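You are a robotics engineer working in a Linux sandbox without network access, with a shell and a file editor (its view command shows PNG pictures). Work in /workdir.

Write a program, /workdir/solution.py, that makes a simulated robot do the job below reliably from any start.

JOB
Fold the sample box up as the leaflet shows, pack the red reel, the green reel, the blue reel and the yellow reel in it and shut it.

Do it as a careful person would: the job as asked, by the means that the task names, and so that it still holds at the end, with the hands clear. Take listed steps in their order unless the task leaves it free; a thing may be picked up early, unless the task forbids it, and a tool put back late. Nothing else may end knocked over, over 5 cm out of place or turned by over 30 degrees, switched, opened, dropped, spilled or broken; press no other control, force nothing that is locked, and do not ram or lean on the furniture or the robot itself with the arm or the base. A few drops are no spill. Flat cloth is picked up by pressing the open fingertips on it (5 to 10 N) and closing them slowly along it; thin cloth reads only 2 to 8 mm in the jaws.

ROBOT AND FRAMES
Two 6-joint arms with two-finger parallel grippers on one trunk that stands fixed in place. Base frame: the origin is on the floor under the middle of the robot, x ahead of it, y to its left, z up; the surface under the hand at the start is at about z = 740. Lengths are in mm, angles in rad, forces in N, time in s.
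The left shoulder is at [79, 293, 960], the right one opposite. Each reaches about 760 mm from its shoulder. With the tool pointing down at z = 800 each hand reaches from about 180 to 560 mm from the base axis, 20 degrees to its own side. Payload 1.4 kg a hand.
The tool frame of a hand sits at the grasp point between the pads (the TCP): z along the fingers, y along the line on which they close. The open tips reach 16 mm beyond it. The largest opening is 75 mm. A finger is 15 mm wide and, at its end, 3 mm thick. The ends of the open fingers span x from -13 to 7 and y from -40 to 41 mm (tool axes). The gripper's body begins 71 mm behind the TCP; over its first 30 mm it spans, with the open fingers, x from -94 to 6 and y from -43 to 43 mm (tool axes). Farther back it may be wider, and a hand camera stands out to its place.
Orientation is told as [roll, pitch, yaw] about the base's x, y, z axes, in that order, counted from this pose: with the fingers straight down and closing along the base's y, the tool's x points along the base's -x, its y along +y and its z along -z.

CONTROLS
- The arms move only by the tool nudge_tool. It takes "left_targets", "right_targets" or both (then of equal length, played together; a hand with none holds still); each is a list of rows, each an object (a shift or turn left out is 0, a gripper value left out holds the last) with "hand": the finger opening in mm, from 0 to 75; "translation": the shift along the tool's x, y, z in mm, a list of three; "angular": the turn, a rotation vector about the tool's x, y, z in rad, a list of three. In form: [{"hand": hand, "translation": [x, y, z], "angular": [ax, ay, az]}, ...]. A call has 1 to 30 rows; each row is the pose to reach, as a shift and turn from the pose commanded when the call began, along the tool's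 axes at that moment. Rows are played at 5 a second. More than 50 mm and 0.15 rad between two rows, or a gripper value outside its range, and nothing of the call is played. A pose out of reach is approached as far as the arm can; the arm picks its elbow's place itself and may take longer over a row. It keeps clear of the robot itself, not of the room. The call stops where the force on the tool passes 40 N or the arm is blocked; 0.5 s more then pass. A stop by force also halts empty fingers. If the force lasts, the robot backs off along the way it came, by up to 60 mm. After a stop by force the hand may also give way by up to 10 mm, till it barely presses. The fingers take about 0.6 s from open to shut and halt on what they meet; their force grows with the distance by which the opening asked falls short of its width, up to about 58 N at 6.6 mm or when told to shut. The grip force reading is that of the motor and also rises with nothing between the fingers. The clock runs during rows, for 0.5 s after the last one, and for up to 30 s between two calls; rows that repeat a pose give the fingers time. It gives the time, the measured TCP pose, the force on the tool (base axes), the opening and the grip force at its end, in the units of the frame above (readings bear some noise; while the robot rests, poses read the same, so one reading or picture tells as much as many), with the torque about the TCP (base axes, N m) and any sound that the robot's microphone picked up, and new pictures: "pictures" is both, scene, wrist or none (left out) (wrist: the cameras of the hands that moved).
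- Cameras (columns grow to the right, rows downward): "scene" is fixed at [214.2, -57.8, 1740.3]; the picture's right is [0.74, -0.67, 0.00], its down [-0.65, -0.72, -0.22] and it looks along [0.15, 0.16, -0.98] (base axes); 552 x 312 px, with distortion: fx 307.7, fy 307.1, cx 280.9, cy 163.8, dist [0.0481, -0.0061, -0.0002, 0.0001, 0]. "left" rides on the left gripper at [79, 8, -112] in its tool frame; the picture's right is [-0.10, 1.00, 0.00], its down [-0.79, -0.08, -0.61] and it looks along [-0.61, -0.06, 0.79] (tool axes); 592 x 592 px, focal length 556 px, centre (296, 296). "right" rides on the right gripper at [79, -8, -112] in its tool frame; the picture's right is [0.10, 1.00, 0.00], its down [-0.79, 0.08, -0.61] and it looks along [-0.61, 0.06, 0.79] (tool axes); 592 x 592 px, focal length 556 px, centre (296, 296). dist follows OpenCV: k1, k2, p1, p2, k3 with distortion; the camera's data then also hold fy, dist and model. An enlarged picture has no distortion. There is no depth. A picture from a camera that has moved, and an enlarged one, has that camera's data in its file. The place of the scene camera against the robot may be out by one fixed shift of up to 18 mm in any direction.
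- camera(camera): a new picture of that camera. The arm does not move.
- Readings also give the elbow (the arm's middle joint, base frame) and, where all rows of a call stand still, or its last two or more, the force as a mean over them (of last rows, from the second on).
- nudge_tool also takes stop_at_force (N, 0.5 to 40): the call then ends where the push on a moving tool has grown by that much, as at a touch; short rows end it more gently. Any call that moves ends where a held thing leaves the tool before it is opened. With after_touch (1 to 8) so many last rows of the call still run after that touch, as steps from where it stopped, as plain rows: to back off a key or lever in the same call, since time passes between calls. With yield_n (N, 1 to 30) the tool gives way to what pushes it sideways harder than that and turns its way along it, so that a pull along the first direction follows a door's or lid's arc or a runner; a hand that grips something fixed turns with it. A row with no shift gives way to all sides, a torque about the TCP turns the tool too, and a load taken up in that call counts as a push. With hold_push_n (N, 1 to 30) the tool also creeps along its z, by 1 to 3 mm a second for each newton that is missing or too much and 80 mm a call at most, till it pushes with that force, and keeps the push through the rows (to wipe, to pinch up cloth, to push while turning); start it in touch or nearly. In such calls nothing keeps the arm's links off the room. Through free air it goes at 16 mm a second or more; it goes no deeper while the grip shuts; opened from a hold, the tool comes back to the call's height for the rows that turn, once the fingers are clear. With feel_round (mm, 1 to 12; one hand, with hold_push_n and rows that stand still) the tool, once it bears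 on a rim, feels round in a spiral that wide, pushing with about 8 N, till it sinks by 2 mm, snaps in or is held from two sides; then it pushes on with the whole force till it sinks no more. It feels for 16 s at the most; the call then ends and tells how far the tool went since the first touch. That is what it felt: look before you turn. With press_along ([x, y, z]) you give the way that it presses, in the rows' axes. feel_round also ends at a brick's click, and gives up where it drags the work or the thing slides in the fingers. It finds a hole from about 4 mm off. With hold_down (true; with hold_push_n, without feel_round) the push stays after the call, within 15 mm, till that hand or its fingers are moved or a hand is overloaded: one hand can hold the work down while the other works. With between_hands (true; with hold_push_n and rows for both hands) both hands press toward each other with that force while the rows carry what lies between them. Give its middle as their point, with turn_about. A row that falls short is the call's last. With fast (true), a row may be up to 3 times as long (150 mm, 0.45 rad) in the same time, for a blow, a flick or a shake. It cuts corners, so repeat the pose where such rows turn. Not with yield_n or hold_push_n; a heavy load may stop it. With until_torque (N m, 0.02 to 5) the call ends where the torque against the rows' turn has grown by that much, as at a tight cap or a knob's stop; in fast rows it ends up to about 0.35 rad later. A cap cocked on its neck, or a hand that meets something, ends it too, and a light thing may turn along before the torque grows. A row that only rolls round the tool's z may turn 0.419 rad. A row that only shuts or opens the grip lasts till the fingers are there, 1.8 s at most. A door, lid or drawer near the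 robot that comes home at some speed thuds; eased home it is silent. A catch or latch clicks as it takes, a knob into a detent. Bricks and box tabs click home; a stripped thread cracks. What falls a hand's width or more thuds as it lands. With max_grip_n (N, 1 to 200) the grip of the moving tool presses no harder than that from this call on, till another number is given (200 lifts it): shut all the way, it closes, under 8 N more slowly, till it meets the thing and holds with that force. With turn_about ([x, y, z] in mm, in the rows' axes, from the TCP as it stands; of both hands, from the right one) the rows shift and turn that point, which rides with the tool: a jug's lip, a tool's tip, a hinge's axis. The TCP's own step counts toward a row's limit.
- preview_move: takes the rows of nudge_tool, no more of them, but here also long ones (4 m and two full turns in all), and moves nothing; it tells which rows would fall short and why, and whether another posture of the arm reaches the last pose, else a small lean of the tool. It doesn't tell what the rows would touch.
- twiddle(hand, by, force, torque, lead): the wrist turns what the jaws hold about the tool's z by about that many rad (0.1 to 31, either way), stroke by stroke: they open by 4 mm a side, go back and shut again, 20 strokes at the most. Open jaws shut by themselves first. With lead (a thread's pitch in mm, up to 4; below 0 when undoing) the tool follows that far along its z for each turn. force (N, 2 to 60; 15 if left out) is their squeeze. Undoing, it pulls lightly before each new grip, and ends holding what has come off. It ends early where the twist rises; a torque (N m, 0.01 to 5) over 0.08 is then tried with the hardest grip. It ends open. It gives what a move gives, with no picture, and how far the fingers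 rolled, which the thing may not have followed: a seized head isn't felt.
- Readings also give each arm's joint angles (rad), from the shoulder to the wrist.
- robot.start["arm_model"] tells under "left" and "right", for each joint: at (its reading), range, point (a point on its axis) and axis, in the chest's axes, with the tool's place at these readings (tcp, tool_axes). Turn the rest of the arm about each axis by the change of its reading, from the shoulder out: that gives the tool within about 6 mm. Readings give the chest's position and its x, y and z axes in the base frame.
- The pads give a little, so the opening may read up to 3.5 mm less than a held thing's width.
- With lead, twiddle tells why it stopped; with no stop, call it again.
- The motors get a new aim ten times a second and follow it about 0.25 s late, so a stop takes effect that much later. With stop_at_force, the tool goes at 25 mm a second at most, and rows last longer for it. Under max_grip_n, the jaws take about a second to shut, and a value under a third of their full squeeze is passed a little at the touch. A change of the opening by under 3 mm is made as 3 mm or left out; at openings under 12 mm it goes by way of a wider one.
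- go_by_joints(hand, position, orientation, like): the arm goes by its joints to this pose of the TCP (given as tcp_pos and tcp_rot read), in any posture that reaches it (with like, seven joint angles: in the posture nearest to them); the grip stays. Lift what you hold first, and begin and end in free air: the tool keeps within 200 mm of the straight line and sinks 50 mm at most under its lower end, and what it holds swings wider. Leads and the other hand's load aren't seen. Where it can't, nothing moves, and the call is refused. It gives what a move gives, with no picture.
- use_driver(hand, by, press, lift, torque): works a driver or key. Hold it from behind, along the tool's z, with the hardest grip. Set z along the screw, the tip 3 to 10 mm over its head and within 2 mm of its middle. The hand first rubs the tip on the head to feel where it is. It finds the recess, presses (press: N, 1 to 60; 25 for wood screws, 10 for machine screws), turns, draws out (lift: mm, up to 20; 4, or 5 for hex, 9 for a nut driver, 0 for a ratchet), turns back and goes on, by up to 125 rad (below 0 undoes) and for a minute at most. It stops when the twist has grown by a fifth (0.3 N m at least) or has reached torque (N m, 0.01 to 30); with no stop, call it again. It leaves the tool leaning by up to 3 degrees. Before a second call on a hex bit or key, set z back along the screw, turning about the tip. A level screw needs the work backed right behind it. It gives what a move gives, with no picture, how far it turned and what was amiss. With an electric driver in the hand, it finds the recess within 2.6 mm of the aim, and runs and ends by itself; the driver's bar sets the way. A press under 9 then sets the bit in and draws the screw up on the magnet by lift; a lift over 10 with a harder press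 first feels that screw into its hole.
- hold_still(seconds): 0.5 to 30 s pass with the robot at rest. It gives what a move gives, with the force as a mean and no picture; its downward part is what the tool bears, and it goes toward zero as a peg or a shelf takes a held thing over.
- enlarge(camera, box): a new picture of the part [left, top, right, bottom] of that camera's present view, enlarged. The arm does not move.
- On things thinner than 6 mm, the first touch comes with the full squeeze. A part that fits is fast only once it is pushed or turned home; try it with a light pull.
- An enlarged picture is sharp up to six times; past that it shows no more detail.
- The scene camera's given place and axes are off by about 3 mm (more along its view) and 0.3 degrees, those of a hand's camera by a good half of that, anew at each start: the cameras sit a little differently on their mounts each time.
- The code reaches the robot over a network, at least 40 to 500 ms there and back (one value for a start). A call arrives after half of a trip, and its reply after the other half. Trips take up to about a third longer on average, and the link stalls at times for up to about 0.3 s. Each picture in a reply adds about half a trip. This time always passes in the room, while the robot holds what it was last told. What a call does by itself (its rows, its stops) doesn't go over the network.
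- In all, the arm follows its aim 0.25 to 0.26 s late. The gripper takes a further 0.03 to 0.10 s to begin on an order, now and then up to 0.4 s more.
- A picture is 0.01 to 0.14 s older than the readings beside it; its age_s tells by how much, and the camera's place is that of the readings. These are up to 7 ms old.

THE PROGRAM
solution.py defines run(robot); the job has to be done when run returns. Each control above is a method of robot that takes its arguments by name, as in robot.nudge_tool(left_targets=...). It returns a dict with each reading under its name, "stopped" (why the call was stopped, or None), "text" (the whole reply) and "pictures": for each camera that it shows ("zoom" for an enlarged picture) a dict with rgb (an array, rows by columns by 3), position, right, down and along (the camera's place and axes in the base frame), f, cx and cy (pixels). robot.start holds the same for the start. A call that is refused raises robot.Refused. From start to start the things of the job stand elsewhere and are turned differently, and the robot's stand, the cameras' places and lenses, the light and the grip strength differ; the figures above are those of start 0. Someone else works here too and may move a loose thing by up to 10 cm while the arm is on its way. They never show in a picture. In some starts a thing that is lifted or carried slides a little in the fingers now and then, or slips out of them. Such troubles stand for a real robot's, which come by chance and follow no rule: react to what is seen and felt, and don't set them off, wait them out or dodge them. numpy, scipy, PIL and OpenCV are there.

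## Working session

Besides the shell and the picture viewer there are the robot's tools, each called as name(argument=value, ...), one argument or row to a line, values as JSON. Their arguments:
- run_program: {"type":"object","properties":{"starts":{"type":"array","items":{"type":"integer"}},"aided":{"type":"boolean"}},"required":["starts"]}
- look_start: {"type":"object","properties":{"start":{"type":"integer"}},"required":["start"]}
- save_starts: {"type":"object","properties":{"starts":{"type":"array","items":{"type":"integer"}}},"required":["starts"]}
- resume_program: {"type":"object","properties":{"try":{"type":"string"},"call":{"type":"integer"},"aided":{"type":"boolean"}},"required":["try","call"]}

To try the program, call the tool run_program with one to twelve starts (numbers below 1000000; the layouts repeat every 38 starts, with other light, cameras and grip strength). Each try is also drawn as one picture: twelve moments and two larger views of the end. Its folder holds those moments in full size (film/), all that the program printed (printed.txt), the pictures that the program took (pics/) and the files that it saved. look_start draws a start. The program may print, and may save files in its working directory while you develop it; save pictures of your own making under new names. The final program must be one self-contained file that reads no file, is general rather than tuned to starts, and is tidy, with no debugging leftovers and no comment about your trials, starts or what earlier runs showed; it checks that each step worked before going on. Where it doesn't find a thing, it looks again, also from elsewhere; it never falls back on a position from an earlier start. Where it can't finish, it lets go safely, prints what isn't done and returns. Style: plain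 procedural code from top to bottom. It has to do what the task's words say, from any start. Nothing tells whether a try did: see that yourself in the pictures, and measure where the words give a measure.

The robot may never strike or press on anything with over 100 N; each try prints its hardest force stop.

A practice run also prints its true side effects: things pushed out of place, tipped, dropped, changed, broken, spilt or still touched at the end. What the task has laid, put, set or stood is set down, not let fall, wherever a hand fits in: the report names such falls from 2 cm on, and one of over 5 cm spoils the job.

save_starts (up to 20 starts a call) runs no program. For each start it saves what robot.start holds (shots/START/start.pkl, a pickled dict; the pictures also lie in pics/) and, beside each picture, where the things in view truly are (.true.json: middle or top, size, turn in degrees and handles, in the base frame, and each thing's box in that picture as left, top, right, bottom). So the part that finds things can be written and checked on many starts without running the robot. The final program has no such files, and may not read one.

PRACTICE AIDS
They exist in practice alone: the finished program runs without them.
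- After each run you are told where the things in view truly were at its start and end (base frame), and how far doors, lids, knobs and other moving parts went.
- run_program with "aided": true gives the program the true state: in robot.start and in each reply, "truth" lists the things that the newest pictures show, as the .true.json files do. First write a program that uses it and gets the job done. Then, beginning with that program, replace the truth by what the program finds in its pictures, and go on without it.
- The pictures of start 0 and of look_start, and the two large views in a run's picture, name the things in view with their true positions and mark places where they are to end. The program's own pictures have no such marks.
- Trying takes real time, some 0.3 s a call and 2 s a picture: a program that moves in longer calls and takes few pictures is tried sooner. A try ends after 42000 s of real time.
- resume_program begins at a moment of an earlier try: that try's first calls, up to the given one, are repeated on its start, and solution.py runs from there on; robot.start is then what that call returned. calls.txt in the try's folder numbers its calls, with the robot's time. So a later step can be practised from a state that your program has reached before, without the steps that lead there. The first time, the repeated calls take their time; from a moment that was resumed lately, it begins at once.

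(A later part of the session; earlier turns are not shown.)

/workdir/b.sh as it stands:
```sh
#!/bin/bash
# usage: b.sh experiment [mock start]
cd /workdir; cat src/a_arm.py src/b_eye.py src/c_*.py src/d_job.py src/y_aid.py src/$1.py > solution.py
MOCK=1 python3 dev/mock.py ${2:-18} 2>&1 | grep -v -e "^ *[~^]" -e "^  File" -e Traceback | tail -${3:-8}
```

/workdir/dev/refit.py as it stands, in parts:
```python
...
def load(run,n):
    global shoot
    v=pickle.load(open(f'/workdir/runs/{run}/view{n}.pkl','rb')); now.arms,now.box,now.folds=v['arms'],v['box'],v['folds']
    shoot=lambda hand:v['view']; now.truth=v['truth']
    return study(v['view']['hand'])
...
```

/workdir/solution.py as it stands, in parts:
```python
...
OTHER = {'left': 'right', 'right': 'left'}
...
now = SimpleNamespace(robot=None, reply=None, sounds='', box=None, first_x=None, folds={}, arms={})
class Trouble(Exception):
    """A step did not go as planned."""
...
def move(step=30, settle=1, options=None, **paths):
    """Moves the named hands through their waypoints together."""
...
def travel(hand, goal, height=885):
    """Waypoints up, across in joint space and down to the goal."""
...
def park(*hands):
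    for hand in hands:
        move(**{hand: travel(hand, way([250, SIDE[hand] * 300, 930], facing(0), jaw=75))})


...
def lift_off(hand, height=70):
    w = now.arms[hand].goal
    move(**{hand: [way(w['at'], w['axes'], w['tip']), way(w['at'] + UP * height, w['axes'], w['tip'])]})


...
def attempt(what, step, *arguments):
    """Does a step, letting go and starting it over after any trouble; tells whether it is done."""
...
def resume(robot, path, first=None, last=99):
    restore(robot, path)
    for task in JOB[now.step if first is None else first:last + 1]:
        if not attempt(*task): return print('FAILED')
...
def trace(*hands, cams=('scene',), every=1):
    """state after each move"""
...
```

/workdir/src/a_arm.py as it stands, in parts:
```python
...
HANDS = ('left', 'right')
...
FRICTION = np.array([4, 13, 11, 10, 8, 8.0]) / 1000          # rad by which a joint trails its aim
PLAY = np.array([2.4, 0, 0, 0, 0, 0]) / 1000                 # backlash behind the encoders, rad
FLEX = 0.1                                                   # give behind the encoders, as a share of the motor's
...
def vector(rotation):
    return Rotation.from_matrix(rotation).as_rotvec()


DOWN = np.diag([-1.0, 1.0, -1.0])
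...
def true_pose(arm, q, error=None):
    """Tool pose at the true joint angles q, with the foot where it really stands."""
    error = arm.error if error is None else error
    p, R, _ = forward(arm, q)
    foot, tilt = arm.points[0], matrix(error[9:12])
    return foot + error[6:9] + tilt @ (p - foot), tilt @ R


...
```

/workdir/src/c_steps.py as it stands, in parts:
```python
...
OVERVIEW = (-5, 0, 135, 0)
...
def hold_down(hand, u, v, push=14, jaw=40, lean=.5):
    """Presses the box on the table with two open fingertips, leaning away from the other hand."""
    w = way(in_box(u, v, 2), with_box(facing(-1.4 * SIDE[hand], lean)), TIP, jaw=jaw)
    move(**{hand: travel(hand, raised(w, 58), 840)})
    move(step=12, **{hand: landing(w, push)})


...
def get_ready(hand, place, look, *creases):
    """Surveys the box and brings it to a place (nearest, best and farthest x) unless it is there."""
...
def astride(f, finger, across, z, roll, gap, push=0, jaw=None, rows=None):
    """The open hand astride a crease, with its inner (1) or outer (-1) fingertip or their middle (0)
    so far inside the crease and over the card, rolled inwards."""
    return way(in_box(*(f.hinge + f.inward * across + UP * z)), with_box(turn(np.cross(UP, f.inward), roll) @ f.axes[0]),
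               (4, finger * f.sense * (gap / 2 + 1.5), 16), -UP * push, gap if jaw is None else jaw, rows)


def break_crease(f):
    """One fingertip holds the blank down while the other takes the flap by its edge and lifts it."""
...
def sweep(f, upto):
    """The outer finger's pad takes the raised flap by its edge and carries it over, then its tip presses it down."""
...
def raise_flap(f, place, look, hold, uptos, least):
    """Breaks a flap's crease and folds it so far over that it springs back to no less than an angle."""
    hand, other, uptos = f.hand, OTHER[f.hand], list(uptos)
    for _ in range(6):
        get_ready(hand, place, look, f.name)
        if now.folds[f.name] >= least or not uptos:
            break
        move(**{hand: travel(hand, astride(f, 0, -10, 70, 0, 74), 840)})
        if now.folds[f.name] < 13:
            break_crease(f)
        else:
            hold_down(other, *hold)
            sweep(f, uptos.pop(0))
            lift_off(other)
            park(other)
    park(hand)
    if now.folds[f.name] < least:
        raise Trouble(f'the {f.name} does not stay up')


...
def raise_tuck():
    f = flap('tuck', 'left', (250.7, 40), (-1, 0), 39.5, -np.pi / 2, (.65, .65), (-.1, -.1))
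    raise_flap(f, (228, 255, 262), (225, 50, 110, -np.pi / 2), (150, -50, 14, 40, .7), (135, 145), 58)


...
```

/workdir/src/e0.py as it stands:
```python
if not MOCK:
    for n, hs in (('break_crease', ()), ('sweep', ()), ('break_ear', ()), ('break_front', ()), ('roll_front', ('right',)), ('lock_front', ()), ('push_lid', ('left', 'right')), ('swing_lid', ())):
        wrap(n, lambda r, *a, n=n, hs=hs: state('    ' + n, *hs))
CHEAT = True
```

View /tmp/sheet.png

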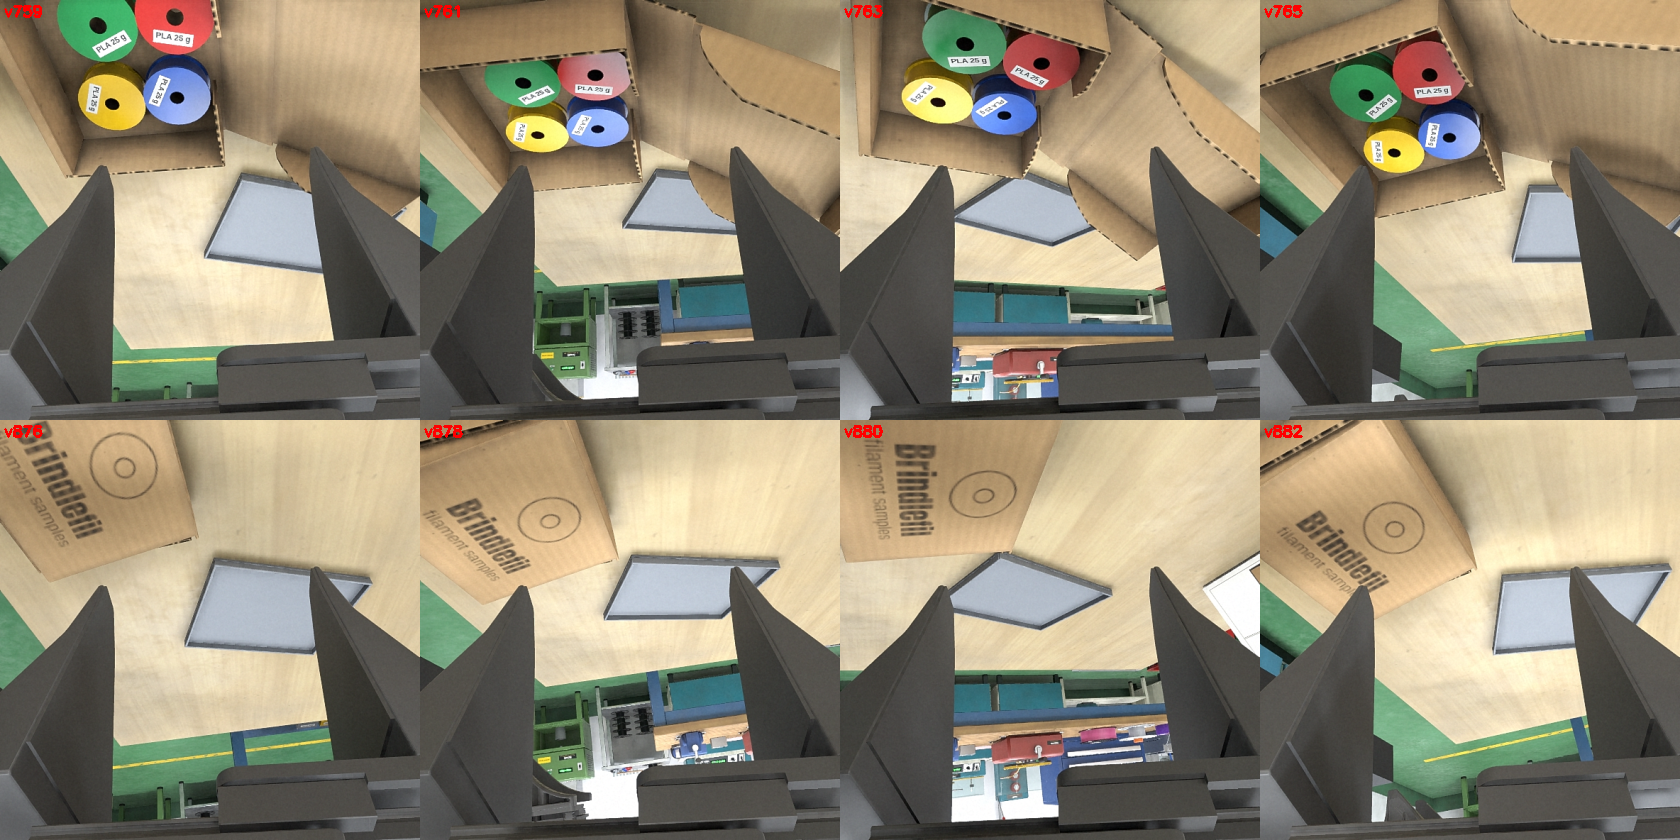

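```bash
cd /workdir && grep -n -A32 "^def shut_lid" runs/092_start7/solution.py | grep -n -i -B1 -A7 "def guide\|def at_tuck\|guide" | head -40 | cut -c1-180; grep -n -A8 "^def .*tuck" runs/092_start7/solution.py | tail -12 | cut -c1-180
python3 - <<'E'
s=open('src/c_steps.py').read()
s=s.replace("(150, -50, 14, 40, .7), (135, 145), 58)","(150, -50, 14, 40, .7), (105, 115), 48)")
s=s.replace('''            sweep(f, uptos.pop(0))
''','''            sweep(f, uptos.pop(0) if now.folds[f.name] > 40 else uptos[0])
''')
open('src/c_steps.py','w').write(s)
E
sed -n '/^def raise_flap/,/^def raise_side/p' src/c_steps.py
```

```text
8-1131-    work(hand, [behind_lid(hand, angle, v=v) for angle, v in zip(np.linspace(132, 158, 10), np.linspace(30, 40, 10))], None, 4, every=3)
9:1132-    move(step=8, **{other: [before_front(other, -85, -s * 45, 68), before_front(other, -56, -s * 45, 68)]}); state('guide', hand, other); save('guide7')
10-1133-    work(hand, [behind_lid(hand, angle, v=40) for angle in np.arange(160, 170, 3)], None, 4, every=1)
11-1134-    move(step=8, **{other: [before_front(other, -85, -s * 45, 68)]}); park(other)
12-1135-    work(hand, [behind_lid(hand, angle, v=40) for angle in np.arange(171, 181, 3)], None, 5, every=1)
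13-1136-    move(**{hand: dict(behind_lid(hand, 180, push=8, v=40), rows=5)}); state('pressed', hand); save('pressed7')
14-1137-    move(step=8, **{hand: [behind_lid(hand, 180, v=40), behind_lid(hand, 180, up=60, v=40)]}); state('off', hand)
15-1138-
16-1139-# ================================================================ development aids
1079:def raise_tuck():
1080-    raise_flap(flap('tuck', 'left', (250.7, 40), (-1, 0), 39.5, -np.pi / 2, .65), (160, 0, 110), (150, -50, 14, 40, .7), 157, 78, rolls=(-.1, -.1))
1081-
1082-
1083-def raise_wings():
1084-    for hand in HANDS:
1085-        s = SIDE[hand]
1086-        raise_flap(flap(hand + ' wing', hand, (190, 76.9 * s), (0, -s), 39, 0, .45), (160, 80 * s, 90), (175, -38 * s), 170, 85, facing(0, .2))
1087-
def raise_flap(f, place, look, hold, uptos, least):
    """Breaks a flap's crease and folds it so far over that it springs back to no less than an angle."""
    hand, other, uptos = f.hand, OTHER[f.hand], list(uptos)
    for _ in range(6):
        get_ready(hand, place, look, f.name)
        if now.folds[f.name] >= least or not uptos:
            break
        move(**{hand: travel(hand, astride(f, 0, -10, 70, 0, 74), 840)})
        if now.folds[f.name] < 13:
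            break_crease(f)
        else:
            hold_down(other, *hold)
            sweep(f, uptos.pop(0) if now.folds[f.name] > 40 else uptos[0])
            lift_off(other)
            park(other)
    park(hand)
    if now.folds[f.name] < least:
        raise Trouble(f'the {f.name} does not stay up')


def raise_side(hand):
```

```bash
cd /workdir && python3 - <<'E'
s=open('src/c_steps.py').read()
a=s.index('def raise_flap'); b=s.index('def raise_side')
s=s[:a]+'''def raise_flap(f, place, look, hold, uptos, least):
    """Breaks a flap's crease and folds it so far over that it springs back to no less than an angle."""
    hand, other = f.hand, OTHER[f.hand]
    for _ in range(8):
        get_ready(hand, place, look, f.name)
        if now.folds[f.name] >= least:
            return park(hand)
        move(**{hand: travel(hand, astride(f, 0, -10, 70, 0, 74), 840)})
        if now.folds[f.name] < 13:
            break_crease(f)
        else:
            hold_down(other, *hold)
            sweep(f, uptos[now.folds[f.name] > 40])
            lift_off(other)
            park(other)
    raise Trouble(f'the {f.name} does not stay up')


'''+s[b:]
s=s.replace("uptos[now.folds[f.name] > 40]","uptos[int(now.folds[f.name] > 40)]")
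open('src/c_steps.py','w').write(s)
E
grep -n -A6 "^def before_front" runs/092_start7/solution.py | cut -c1-170; grep -n "== 6" runs/105_start3/printed.txt; ls runs/105_start3/ck*; grep -n -E "^(37[6-9]|38[0-9]) " runs/105_start3/calls.txt | tr '\n' ';'
cat src/e0.py > src/e4.py; cat >> src/e4.py <<'E'
def traced(name, n, *cams):
    f = globals()[name]
    def g(fl, *a):
        if fl.name in n: trace(fl.hand, cams=cams or (fl.hand,))
        try: f(fl, *a)
        finally: trace()
    globals()[name] = g
traced('sweep', ['tuck']); traced('break_crease', ['right wing'])
def run(robot):
    resume(robot, '/workdir/runs/105_start3/ck360.pkl', 6, 13)
    attempt('shut the lid', get_ready, 'left', (364, 371, 379), OVERVIEW)
E
./b.sh e4 3 2
```

```text
1118:def before_front(hand, u, v, z, roll=-.52):
1119-    """The shut fingers, leaning away from the lid, with their far side at a point."""
1120-    s = SIDE[hand]
1121-    return way(in_box(u, v, z), with_box(turn(Y, roll) @ facing(-s * np.pi / 2, .68)), (4, s * 3, 16), jaw=0)
1122-
1123-
1124-def shut_lid(hand):
24:== 6 fold the tuck up #360
runs/105_start3/ck360.pkl
runs/105_start3/ck454.pkl
runs/105_start3/ck509.pkl
runs/105_start3/ck585.pkl
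runs/105_start3/ck647.pkl
runs/105_start3/ck668.pkl
runs/105_start3/ck704.pkl
runs/105_start3/ck723.pkl
runs/105_start3/ck742.pkl
376:376 923.3 s nudge_tool;377:377 924.7 s nudge_tool;378:378 926.8 s nudge_tool;379:379 928.4 s nudge_tool;380:380 933.7 s nudge_tool;381:381 936.9 s nudge_tool;382:382 937.0 s camera;383:383 940.3 s nudge_tool;384:384 940.4 s camera;385:385 946.5 s nudge_tool;386:386 946.6 s camera;387:387 954.1 s nudge_tool;388:388 959.0 s nudge_tool;389:389 961.8 s nudge_tool;== 14 shut the lid #650
mock ok 304 calls
```

resume_program(
  try="105_start3",
  call=360,
  aided=true,
)

```text
start 3: the program ran to its end; ended at 1725 s after 372 calls; force stops 0; side effects: none; picture: runs/107_start3/film.png
truly, at the start (base frame, mm): sample box middle [421.0, 24.0, 741.0], turned -106.0 degrees; reel middle [497.0, 382.0, 754.0], turned -3.0 degrees; sample box inside top [423.0, 24.0, 743.0], turned -106.0 degrees; reel middle [502.0, 472.0, 754.0], turned -3.0 degrees; reel middle [479.0, -225.0, 754.0], turned -111.0 degrees; reel middle [563.0, -257.0, 754.0], turned -111.0 degrees; sample box right front ear middle [298.0, -50.0, 741.0], turned to -0.0 degrees (shut 90.0, open 0.0); sample box right side middle [392.0, -77.0, 741.0], turned to -0.0 degrees (shut 90.0, open 0.0); sample box left front ear middle [357.0, 153.0, 741.0], turned to -0.0 degrees (shut 90.0, open 0.0); sample box front wall middle [329.0, 51.0, 741.0], turned to -0.0 degrees (shut 90.0, open 0.0); sample box right back ear middle [483.0, -104.0, 741.0], turned to 0.0 degrees (shut 90.0, open 0.0); sample box wall top middle [303.0, 59.0, 741.0], turned to -0.0 degrees (shut 90.0, open 0.0); sample box inner wall middle [277.0, 66.0, 741.0],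 turned to 0.0 degrees (shut 90.0, open 0.0); sample box left side middle [451.0, 126.0, 741.0], turned to -0.0 degrees (shut 90.0, open 0.0); sample box back wall middle [513.0, -3.0, 741.0], turned to -0.0 degrees (shut 90.0, open 0.0); second sample tray middle [521.0, -241.0, 746.0], turned -111.0 degrees
truly, at the end (base frame, mm): sample box middle [367.0, 7.0, 741.0], turned -90.0 degrees; reel middle [410.0, 43.0, 753.0], turned -12.0 degrees; sample box inside top [369.0, 7.0, 743.0], turned -90.0 degrees; reel middle [357.0, 44.0, 753.0], turned 26.0 degrees; reel middle [403.0, -20.0, 753.0], turned -120.0 degrees; reel middle [349.0, -20.0, 753.0], turned -114.0 degrees; sample box wall top middle [299.0, 6.0, 790.0], turned to 86.8 degrees (shut 90.0, open 0.0); sample box inner wall middle [302.0, 6.0, 766.0], turned to 92.4 degrees (shut 90.0, open 0.0); sample box front wall middle [295.0, 6.0, 766.0], turned to 89.4 degrees (shut 90.0, open 0.0); sample box right side middle [368.0, -75.0, 766.0], turned to 89.0 degrees (shut 90.0, open 0.0); sample box left side middle [367.0, 88.0, 766.0], turned to 90.0 degrees (shut 90.0, open 0.0); sample box right back ear middle [434.0, -48.0, 766.0], turned to 93.1 degrees (shut 90.0, open 0.0); sample box left back ear middle [437.0, 62.0, 765.0], turned to 85.3 degrees (shut 90.0, open 0.0); sample box back wall middle [459.0, 7.0, 755.0], turned to 34.1 degrees (shut 90.0, open 0.0); sample box right lid wing middle [527.0, -68.0, 822.0], turned to 92.8 degrees (shut 90.0, open 0.0); sample box lid middle [534.0, 8.0, 805.0], turned to -0.6 degrees (shut 90.0, open 0.0)
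truly, parts that move: sample box right front ear turns from 90 (shut) to 0 (open) degrees: -0 at the start, -0 to 119.8 on the way, 89.6 at the end; sample box right side turns from 90 (shut) to 0 (open) degrees: -0 at the start, -0 to 91.3 on the way, 89 at the end; sample box left front ear turns from 90 (shut) to 0 (open) degrees: -0 at the start, -0 to 91.6 on the way, 89.6 at the end; sample box front wall turns from 90 (shut) to 0 (open) degrees: -0 at the start, -0 to 90.7 on the way, 89.4 at the end; sample box right back ear turns from 90 (shut) to 0 (open) degrees: 0 at the start, 0 to 93.7 on the way, 93.1 at the end; sample box wall top turns from 90 (shut) to 0 (open) degrees: -0 at the start, -0 to 98.1 on the way, 86.8 at the end; sample box inner wall turns from 90 (shut) to 0 (open) degrees: 0 at the start, 0 to 107.7 on the way, 92.4 at the end; sample box left side turns from 90 (shut) to 0 (open) degrees: -0 at the start, -0 to 92 on the way, 90 at the end
k=100 
    #421 l e[1,-2,4] F[11,-3,0] o31.1 g2 | 248,4,742 y2 t0  
    #423 l e[-1,-2,3] F[2,0,0] o31.1 g2 | 248,4,742 y2 t0 tuck=104 
    #425 l e[-4,2,-8] F[2,0,-3] o30.8 g0 | 248,4,742 y2 t0 tuck=57 
    sweep #426 | 248,4,742 y2 t0  
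  see #432 l 253,2,1 err 3.8,-1.5,-1.4 tuck=56(57) 2 
== 7 fold the left wing up #433
  see #437 l 253,2,1 err 4.4,-1.5,-1.4 lw=3(0) 2 
    break_crease #444 | 249,5,742 y2 t0 lw=21 
  see #448 l 253,3,1 err 4.5,-1.6,-1.4 lw=21(21) 2 
    sweep #481 | 249,5,742 y2 t0 lw=92 
  see #487 l 254,3,1 err 4.8,-2.7,-1.4 lw=95(92) 2 
== 8 fold the right wing up #488
  see #492 r 254,4,1 err 5.1,-1.9,-1.1 rw=0(0) 2 
    #495 r e[1,5,3] F[-1,-1,2] o74.8 g0 | 249,6,742 y2 t0  
    #497 r e[-2,7,-1] F[-2,-3,13] o74.6 g0 | 249,6,742 y2 t0  
    #499 r e[-4,5,-4] F[0,-3,26] o72.4 g12 | 249,5,742 y2 t0  
    #501 r e[-4,21,-11] F[2,3,21] o14.6 g0 | 249,4,742 y2 t0 rw=5 
    #503 r e[1,6,-1] F[4,2,-1] o74.6 g0 | 249,5,742 y2 t0  
    break_crease #504 | 249,5,742 y2 t0  
  see #508 r 254,3,1 err 5.1,-1.8,-0.7 rw=7(5) 2 
    #511 r e[2,7,1] F[0,1,2] o74.6 g0 | 249,5,742 y2 t0  
    #513 r e[-2,8,-2] F[1,-1,12] o74.5 g0 | 249,5,742 y2 t0  
    #515 r e[-3,5,-5] F[0,-4,25] o72.4 g12 | 249,5,742 y2 t0  
    #517 r e[-3,-2,-3] F[0,-1,26] o56.6 g8 | 249,5,742 y2 t0 rw=56 
    #519 r e[1,7,-1] F[4,3,-1] o75.0 g0 | 249,6,742 y3 t0 rw=26 
    break_crease #520 | 249,6,742 y3 t0  
  see #524 r 254,5,2 err 5.3,-1.3,-1.2 rw=26(26) 2 
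    sweep #556 | 249,6,742 y3 t0 rw=93 
  see #562 r 255,4,2 err 6.0,-1.5,-1.2 rw=93(93) 2 
== 9 crease the back wall #563
  see #567 l 254,2,2 err 4.5,-3.8,-1.1  2 
  see #577 l 358,3,0 err 2.4,-5.4,-0.8  2 
  see #581 l 361,2,0 err 4.9,-6.2,-0.5 back=1(-0) 2 
  see #585 l 358,2,0 err 2.0,-5.5,-0.8  2 
  see #620 l 358,3,0 err 2.0,-5.7,-0.6  2 
  see #624 l 361,3,0 err 4.6,-6.5,-0.6 back=42(34) 2 
  WRONG back
== 10 pack the red reel #625
  see #629 l 359,3,0 err 2.8,-5.9,-0.7  2 
  see #643 l 359,3,0 err 3.2,-5.8,-0.9  2 
== 11 pack the green reel #644
  see #648 l 359,3,0 err 3.3,-5.6,-0.8  2 
  see #663 l 360,3,0 err 3.5,-5.7,-0.7  2 
  see #679 l 359,3,0 err 3.5,-6.1,-0.6  2 
== 12 pack the blue reel #680
  see #684 r 359,6,0 err 3.1,-3.4,-0.6  2 
  see #698 r 360,5,0 err 3.8,-3.6,-0.9  2 
== 13 pack the yellow reel #699
  see #703 r 360,5,0 err 3.6,-4.0,-0.8  2 
  see #717 r 360,5,0 err 3.8,-3.7,-0.9  2 
== 14 shut the lid #718
  see #722 l 359,3,-0 err 3.4,-6.4,-1.1  2 
  see #732 l 369,0,-1 err 1.9,-6.5,-0.6  2
```

```bash
cd /workdir && head -26 runs/107_start3/printed.txt | cut -c1-150; ls runs/107_start3/pics | grep right.png | tr '\n' ' ' | cut -c1-300
```

```text
== 6 fold the tuck up #360
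  see #364 l 384,-1,1 err 2.8,-6.0,-0.8  2 
  see #375 l 260,3,0 err 4.7,-2.9,-0.8 tuck=1(0) 2 
    break_crease #382 | 248,4,742 y2 t0 tuck=22 
  see #386 l 253,2,0 err 4.8,-1.9,-1.6 tuck=24(22) 2 
    #391 l e[-3,4,-8] F[-2,2,0] o36.7 g2 | 248,4,742 y2 t0  
    #393 l e[0,4,-7] F[6,1,-2] o30.9 g1 | 248,4,742 y2 t0 tuck=27 
    #395 l e[-2,4,-4] F[6,0,-2] o30.9 g1 | 248,4,742 y2 t0 tuck=38 
    #397 l e[-2,4,-4] F[10,-1,-3] o31.1 g1 | 248,4,742 y2 t0 tuck=44 
    #399 l e[1,1,-2] F[9,0,-2] o30.9 g1 | 248,4,742 y2 t0 tuck=46 
    #401 l e[-1,1,-1] F[10,-1,-3] o31.1 g2 | 248,4,742 y2 t0 tuck=54 
    #403 l e[1,1,-1] F[9,0,-3] o30.9 g1 | 248,4,742 y2 t0 tuck=57 
    #405 l e[3,-1,3] F[8,0,-4] o30.9 g1 | 248,4,742 y2 t0 tuck=62 
    #407 l e[4,-1,2] F[10,1,-2] o31.1 g1 | 248,4,742 y2 t0 tuck=65 
    #409 l e[3,-1,3] F[9,0,-2] o31.1 g2 | 248,4,742 y2 t0 tuck=70 
    #411 l e[1,-2,3] F[9,-1,-1] o31.1 g2 | 248,4,742 y2 t0 tuck=78 
    #413 l e[1,-2,3] F[8,-1,-1] o31.1 g2 | 248,4,742 y2 t0 tuck=84 
    #415 l e[2,-1,2] F[7,0,-1] o31.1 g1 | 248,4,742 y2 t0 tuck=87 
    #417 l e[3,-1,3] F[8,0,-1] o31.1 g1 | 248,4,742 y2 t0 tuck=91 
    #419 l e[0,-2,3] F[8,-1,0] o31.1 g2 | 248,4,742 y2 t0 tuck=100 
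    #421 l e[1,-2,4] F[11,-3,0] o31.1 g2 | 248,4,742 y2 t0  
    #423 l e[-1,-2,3] F[2,0,0] o31.1 g2 | 248,4,742 y2 t0 tuck=104 
    #425 l e[-4,2,-8] F[2,0,-3] o30.8 g0 | 248,4,742 y2 t0 tuck=57 
    sweep #426 | 248,4,742 y2 t0  
  see #432 l 253,2,1 err 3.8,-1.5,-1.4 tuck=56(57) 2 
== 7 fold the left wing up #433
547_right.png 549_right.png 552_right.png 554_right.png 556_right.png 558_right.png 560_right.png 563_right.png 565_right.png 568_right.png 570_right.png 572_right.png 574_right.png 576_right.png 579_right.png 581_right.png 617_right.png 619_right.png 743_right.png 745_right.png 747_right.png 749_ri
```

```bash
cd /workdir && cat > dev/resid.py <<'E'
exec(open('/workdir/dev/refit.py').read().split("if __name__")[0])
rows={h:[] for h in HANDS}
for run in sys.argv[1:]:
  for f in glob.glob(f'/workdir/runs/{run}/view*.pkl'):
    v=pickle.load(open(f,'rb')); h=v['view']['hand']; a=v['arms'][h]
    q=(v['view']['q']+FLEX*a.aim+PLAY*a.trail/FRICTION)/(1+FLEX)
    p,R=true_pose(a,v['view']['q']+a.error[:6]); w=a.goal
    rows[h].append(np.r_[q,(a.aim-q)*1000,a.trail*1000,p+R@w['tip']-w['at']])
for h in HANDS:
    d=np.array(rows[h]); print(h,len(d),'pos err mean',d[:,18:].mean(0),'sd',d[:,18:].std(0))
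    for j in range(6):
        A=np.c_[np.ones(len(d)),d[:,12+j]]; c,res=np.linalg.lstsq(A,d[:,6+j],rcond=None)[:2]
        print(j,'offset,gain',c,'rms',np.sqrt(np.mean((A@c-d[:,6+j])**2)).round(2),'q range',d[:,j].min().round(2),d[:,j].max().round(2), 'trail sd',d[:,12+j].std().round(1))
E
python3 dev/resid.py 102_start3 103_start3 105_start3 107_start3; grep -n "TEXT" runs/107_start3/printed.txt | head
```

```text
left 180 pos err mean [-1.45  1.27 -1.01] sd [2.24 1.99 2.  ]
0 offset,gain [0.12 1.22] rms 2.36 q range -0.36 0.95 trail sd 4.0
1 offset,gain [-2.73  1.  ] rms 5.75 q range -0.18 1.17 trail sd 12.9
2 offset,gain [0.59 0.74] rms 9.7 q range 0.46 2.14 trail sd 10.9
3 offset,gain [-3.01  0.55] rms 7.16 q range 0.41 1.48 trail sd 9.9
4 offset,gain [-0.8   0.36] rms 3.38 q range 1.21 1.96 trail sd 7.2
5 offset,gain [-0.37  0.96] rms 3.41 q range -1.71 1.44 trail sd 7.8
right 70 pos err mean [0.35 4.11 0.29] sd [1.72 3.69 2.29]
0 offset,gain [-4.89  0.91] rms 5.1 q range 0.03 0.83 trail sd 4.0
1 offset,gain [-7.83  1.01] rms 8.19 q range 0.16 1.16 trail sd 12.8
2 offset,gain [12.84  1.24] rms 14.54 q range 0.54 1.91 trail sd 10.5
3 offset,gain [-5.27  0.79] rms 8.61 q range 0.19 1.47 trail sd 8.7
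4 offset,gain [2.51 0.69] rms 3.17 q range 1.25 1.93 trail sd 7.2
5 offset,gain [1.85 0.93] rms 3.87 q range -1.58 1.66 trail sd 7.9
```

```bash
cd /workdir && cat > dev/resid2.py <<'E'
exec(open('/workdir/dev/refit.py').read().split("if __name__")[0])
for run in sys.argv[2:]:
  for n,f in sorted((int(re.findall(r'view(\d+)',f)[0]),f) for f in glob.glob(f'/workdir/runs/{run}/view*.pkl')):
    v=pickle.load(open(f,'rb')); h=v['view']['hand']; a=v['arms'][h]
    if h!=sys.argv[1]: continue
    q=(v['view']['q']+FLEX*a.aim+PLAY*a.trail/FRICTION)/(1+FLEX)
    p,R=true_pose(a,v['view']['q']+a.error[:6]); w=a.goal
    print(run[:3],n,((a.aim-q-a.trail)*1000).round().astype(int),(p+R@w['tip']-w['at']).round().astype(int),end=' | ' if n%4<2 else '\n')
E
python3 dev/resid2.py right 102_start3 103_start3 107_start3 | cut -c1-200; echo; python3 dev/resid2.py left 103_start3 107_start3 | awk 'NR%3==0' | cut -c1-130
```

```text
102 7 [ 3  7  1 -2 11  2] [0 1 4]
102 9 [ 2 -7 -1  2  3 -1] [-1 -1 -3] | 102 11 [  2   7 -10  14   1   3] [2 0 1]
102 13 [-2 -4 -6  2  1 -1] [-3  0 -4] | 102 15 [  1  -7  22 -16  -1   5] [1 0 3]
102 17 [ 0 14  6  7  2  1] [ 3  4 10] | 102 20 [ 2 -8  0  1  1 -1] [ 0 -1 -3] | 102 23 [-3 -7  9 -4  3 -3] [-2  2 -1]
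102 32 [ 2 -1 -4 -2  0  2] [-1 -3 -1] | 102 51 [ -5   7 -14  13  -1  -2] [-2  1 -1]
102 53 [-2 -3  1  2  0 -3] [ 0  1 -1] | 102 55 [-2  4 -3 12 -1  0] [2 2 1]
102 57 [ 1 -5  2 -7 -1  0] [-1 -1 -3] | 102 59 [-4  4 -1 -4 -1  2] [-1  1  2]
102 61 [-1 -5 10  4  0 -1] [3 3 0] | 102 64 [ 2 -4  1 -1  1  2] [ 0 -1 -1] | 103 126 [ 7  7  3 -6  4  6] [ 2 -1  3]
103 128 [ 0  0 -6 10  4  2] [ 0  2 -2] | 103 137 [ 1 -2 -1  0  2  3] [-1 -1 -1] | 103 139 [-2 -4 -3  6  2 -2] [-1  1 -2]
103 170 [-3  2 -1 -5 -1 -1] [-2 -1  1]
103 172 [  2   0 -14  16  -4  -1] [ 1 -2 -4] | 103 174 [ 0 -4 -1 -4 -4  2] [-2 -3 -2]
103 211 [-6 -4  7  4  3 -4] [0 6 0]
103 213 [ 4 -4 -3  7  4  3] [ 0  0 -2] | 103 215 [ 1 -4  0  0  4  3] [-2  0 -1]
103 241 [ -2  -2 -10   3  -2   4] [-3 -3 -3] | 103 243 [ 2 -4 -4 10 -1  4] [ 2  0 -2]
107 490 [-11 -19  45 -22   6  -1] [ 3 10  3]
107 492 [ -9 -10  24  -7  10   1] [1 9 2] | 107 506 [-11 -12  20  -7   3   4] [0 7 0]
107 508 [-11 -13  34 -17   6  -4] [2 9 3] | 107 522 [-11 -10  22  -9   1   2] [1 7 1]
107 524 [ -5 -16  30 -10  10   0] [2 8 1] | 107 560 [-9 -8 17 -1  7  2] [1 8 1] | 107 562 [-7 -5 19 -4  3  2] [3 7 3]
107 682 [-6 -9 22 -3  6  3] [1 8 2]
107 684 [ -4 -20  28  -6  10   6] [ 0  8 -1] | 107 686 [-14 -24  27 -16  -2  -1] [1 4 0]
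107 688 [ -9 -18  24 -12  -1   7] [ 3  4 -1] | 107 696 [ -6 -11  31 -22   4   4] [-1  5  4] | 107 698 [ -6 -19  30  -9   8   8] [0 8 0]
107 701 [ -7 -21  39 -15   8   4] [0 9 1] | 107 703 [ -4 -20  34 -13  10   3] [0 8 0]
107 705 [-19 -21  25 -16   0 -11] [0 7 0] | 107 707 [-13 -20  44 -21   0   1] [7 8 3]
107 715 [ -3 -20  39 -21   6  12] [1 6 2]
107 717 [ -5 -20  31 -10  10  10] [ 0  8 -1] | 

103 80 [-2 -2 -7  8  7 -3] [-3 -2 -2] | 103 111 [-1  2  0 -4 -1  0] [-1  1  1]
103 206 [-1  3 -3 -4 -1  0] [-2  2  0]
103 260 [-4  1 -7  7 -5  1] [ 0  0 -1] | 103 321 [-1 -2  6  1  6 -3] [ 0 -4  1] | 103 323 [ 4  3 -9  7  5 -3] [-1  0 -1]
103 339 [ 2 -7 -1 -4 -3  4] [-1  4 -3]
103 349 [ 0 -9  8 -8 -7 -2] [ 1  3 -1] | 103 408 [ 0 -4  4 -6 -3 -1] [0 2 0] | 103 410 [ 0  3 -9  9 -3  0] [ 1  1 -1]
103 426 [ 2 -3 -3  3  2  4] [ 0  0 -2]
103 436 [ 2 -5  5 -7 -7  0] [1 4 0] | 103 495 [ 3 -6  6 -7 -2 -1] [ 0  2 -1]
103 505 [ 3  2  1 -1  4  0] [ 0 -1  1] | 103 507 [ 1  0 -6 -3  8  3] [-5  1 -2]
103 529 [-1  0 -9  8  4  2] [-2 -1 -2] | 107 362 [ -2 -10  11 -13   4  -2] [-4  0 -2]
107 430 [  0  -1   0 -15  -6   3] [-4  5  0]
107 448 [ 0 -2 -4 -3  6  2] [-4  0 -2] | 107 485 [ 3 -6  1 -3 -7  3] [ 0  4 -3] | 107 487 [ -3   7 -11  -3 -11  -5] [-3  4  0]
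107 577 [-3 -8 -1  1  0 -4] [-3  0 -4] | 107 579 [ -1   0   0 -10  -5   1] [-3  3 -1]
107 620 [ -1 -11   2   2   7   0] [-2 -1 -4] | 107 622 [  0   3  -4 -10  -9   0] [-2  5  0]
107 633 [  2  -1   7 -13 -13   7] [-2  4  1] | 107 641 [  2 -10   0  -4   3  -1] [-3  2 -4] | 107 643 [ 0 -6 -7  5  5  0] [-3  1 -
107 652 [ 0  2  7  4 -9 -2] [6 3 2] | 107 654 [  0 -13  27 -20 -11   2] [-1  4  2]
107 669 [  2   9 -15   3  -5   5] [-4  2  0] | 107 677 [ -1   3 -12  -1  -1  -3] [-4  3 -2] | 107 679 [ -3  -1 -14   9   7  -3] [-
107 732 [ -1  -4 -10   4   7  -5] [-5  1 -4] | 
```

```bash
cd /workdir && cat > /tmp/t.py <<'E'
exec(open('/workdir/dev/refit.py').read().split("if __name__")[0])
for f in '103_start3/ck175','103_start3/ck244','105_start3/ck360','105_start3/ck454','107_start3/ck488','107_start3/ck563','107_start3/ck718':
    c=pickle.load(open(f'/workdir/runs/{f}.pkl','rb'))
    for h in HANDS:
        a=c['arms'][h]; R=Rotation.from_euler('xyz',c['reply'][h+'_tcp_rot']).as_matrix()@DOWN
        print(f[-5:],h[0],(np.array(c['reply'][h+'_tcp_pos'])-a.sent[0]).round(1),(vector(R@a.sent[1].T)*1000).round(),a.sent[0].round(),end=' | ')
    print()
E
python3 /tmp/t.py; grep -n "TEXT" runs/10[3-7]*/printed.txt | cut -c1-200; sed -n 296,312p runs/105_start3/calls.txt | tr '\n' ';'
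```

```text
ck175 l [ 2.8 -2.6 -0.5] [ -5.  -3. -14.] [236. 303. 936.] | ck175 r [3.6 0.9 1.3] [ 2. -2. -3.] [ 248. -298.  933.] | 
ck244 l [ 1.7 -1.9 -1.4] [-4. -1. -9.] [236. 303. 936.] | ck244 r [5.1 1.9 1.2] [ 4. -3. -7.] [ 248. -298.  933.] | 
ck360 l [ -5.1   3.  -10.2] [19. 21.  3.] [318.  10. 847.] | ck360 r [3.9 3.5 0.7] [ 6.  0. 13.] [ 248. -298.  933.] | 
ck454 l [ 0.9 -0.8  2.3] [  2.  12. -13.] [241. 303. 935.] | ck454 r [ 6.4  5.4 -0.9] [11.  0. 25.] [ 248. -298.  933.] | 
ck488 l [ 1.6 -0.2 -0.1] [5. 0. 3.] [241. 304. 935.] | ck488 r [6.5 5.6 0.8] [ 8. -3. 22.] [ 248. -298.  933.] | 
ck563 l [ 2.1 -1.5  0.3] [-4.  1. -5.] [236. 303. 936.] | ck563 r [6.1 4.6 2.2] [5. 7. 9.] [ 253. -298.  932.] | 
ck718 l [-0.8  1.3  0.3] [5. 2. 4.] [241. 304. 935.] | ck718 r [ 5.   4.3 -0.8] [ 7.  6. 11.] [ 253. -298.  932.] | 
runs/103_start3/printed.txt:31:   TEXT 311 ['stopped in row 2 (left hand): the held thing left the tool; the commanded pose is now the measured one']
runs/104_start3/printed.txt:9:   TEXT 323 ['stopped in row 2 (left hand): the held thing left the tool; the commanded pose is now the measured one']
runs/105_start3/printed.txt:12:   TEXT 330 ['stopped in row 2 (left hand): the held thing left the tool; the commanded pose is now the measured one']
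runs/105_start3/printed.txt:17:   TEXT 343 ['heard: click, click']
runs/105_start3/printed.txt:81:   TEXT 862 ['stopped in row 5 (right hand): the held thing left the tool; the commanded pose is now the measured one']
runs/106_start3/printed.txt:16:   TEXT 850 ['stopped in row 5 (right hand): the held thing left the tool; the commanded pose is now the measured one']
296 813.1 s nudge_tool;297 814.5 s nudge_tool;298 816.3 s nudge_tool;299 816.4 s camera;300 823.1 s nudge_tool;301 823.2 s camera;302 823.3 s camera;303 824.8 s nudge_tool;304 824.9 s camera;305 825.0 s camera;306 826.5 s nudge_tool;307 826.6 s camera;308 826.7 s camera;309 832.5 s nudge_tool;310 832.5 s camera;311 832.7 s camera;312 833.8 s nudge_tool;
```

```bash
cd /workdir; ls; ls src; wc -l src/*.py; cat b.sh
```

```text
b.sh
ck
dev
gap.sh
go.sh
mk.sh
mont.py
pics
rect.py
runs
shots
solution.py
src
start0
summ.py
a_arm.py
b_eye.py
c_steps.py
c_z_front.py
c_zy_reels.py
c_zz_lid.py
d_job.py
e0.py
e1.py
e2.py
e3.py
e4.py
e5.py
e6.py
e7.py
e8.py
y_aid.py
  364 src/a_arm.py
  419 src/b_eye.py
  282 src/c_steps.py
  111 src/c_z_front.py
  108 src/c_zy_reels.py
   87 src/c_zz_lid.py
   40 src/d_job.py
    4 src/e0.py
    6 src/e1.py
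   13 src/e2.py
   20 src/e3.py
   15 src/e4.py
   11 src/e5.py
    8 src/e6.py
    4 src/e7.py
   11 src/e8.py
  190 src/y_aid.py
 1693 total
#!/bin/bash
# usage: b.sh experiment [mock start]
cd /workdir; cat src/a_arm.py src/b_eye.py src/c_*.py src/d_job.py src/y_aid.py src/$1.py > solution.py
MOCK=1 python3 dev/mock.py ${2:-18} 2>&1 | grep -v -e "^ *[~^]" -e "^  File" -e Traceback | tail -${3:-8}
```

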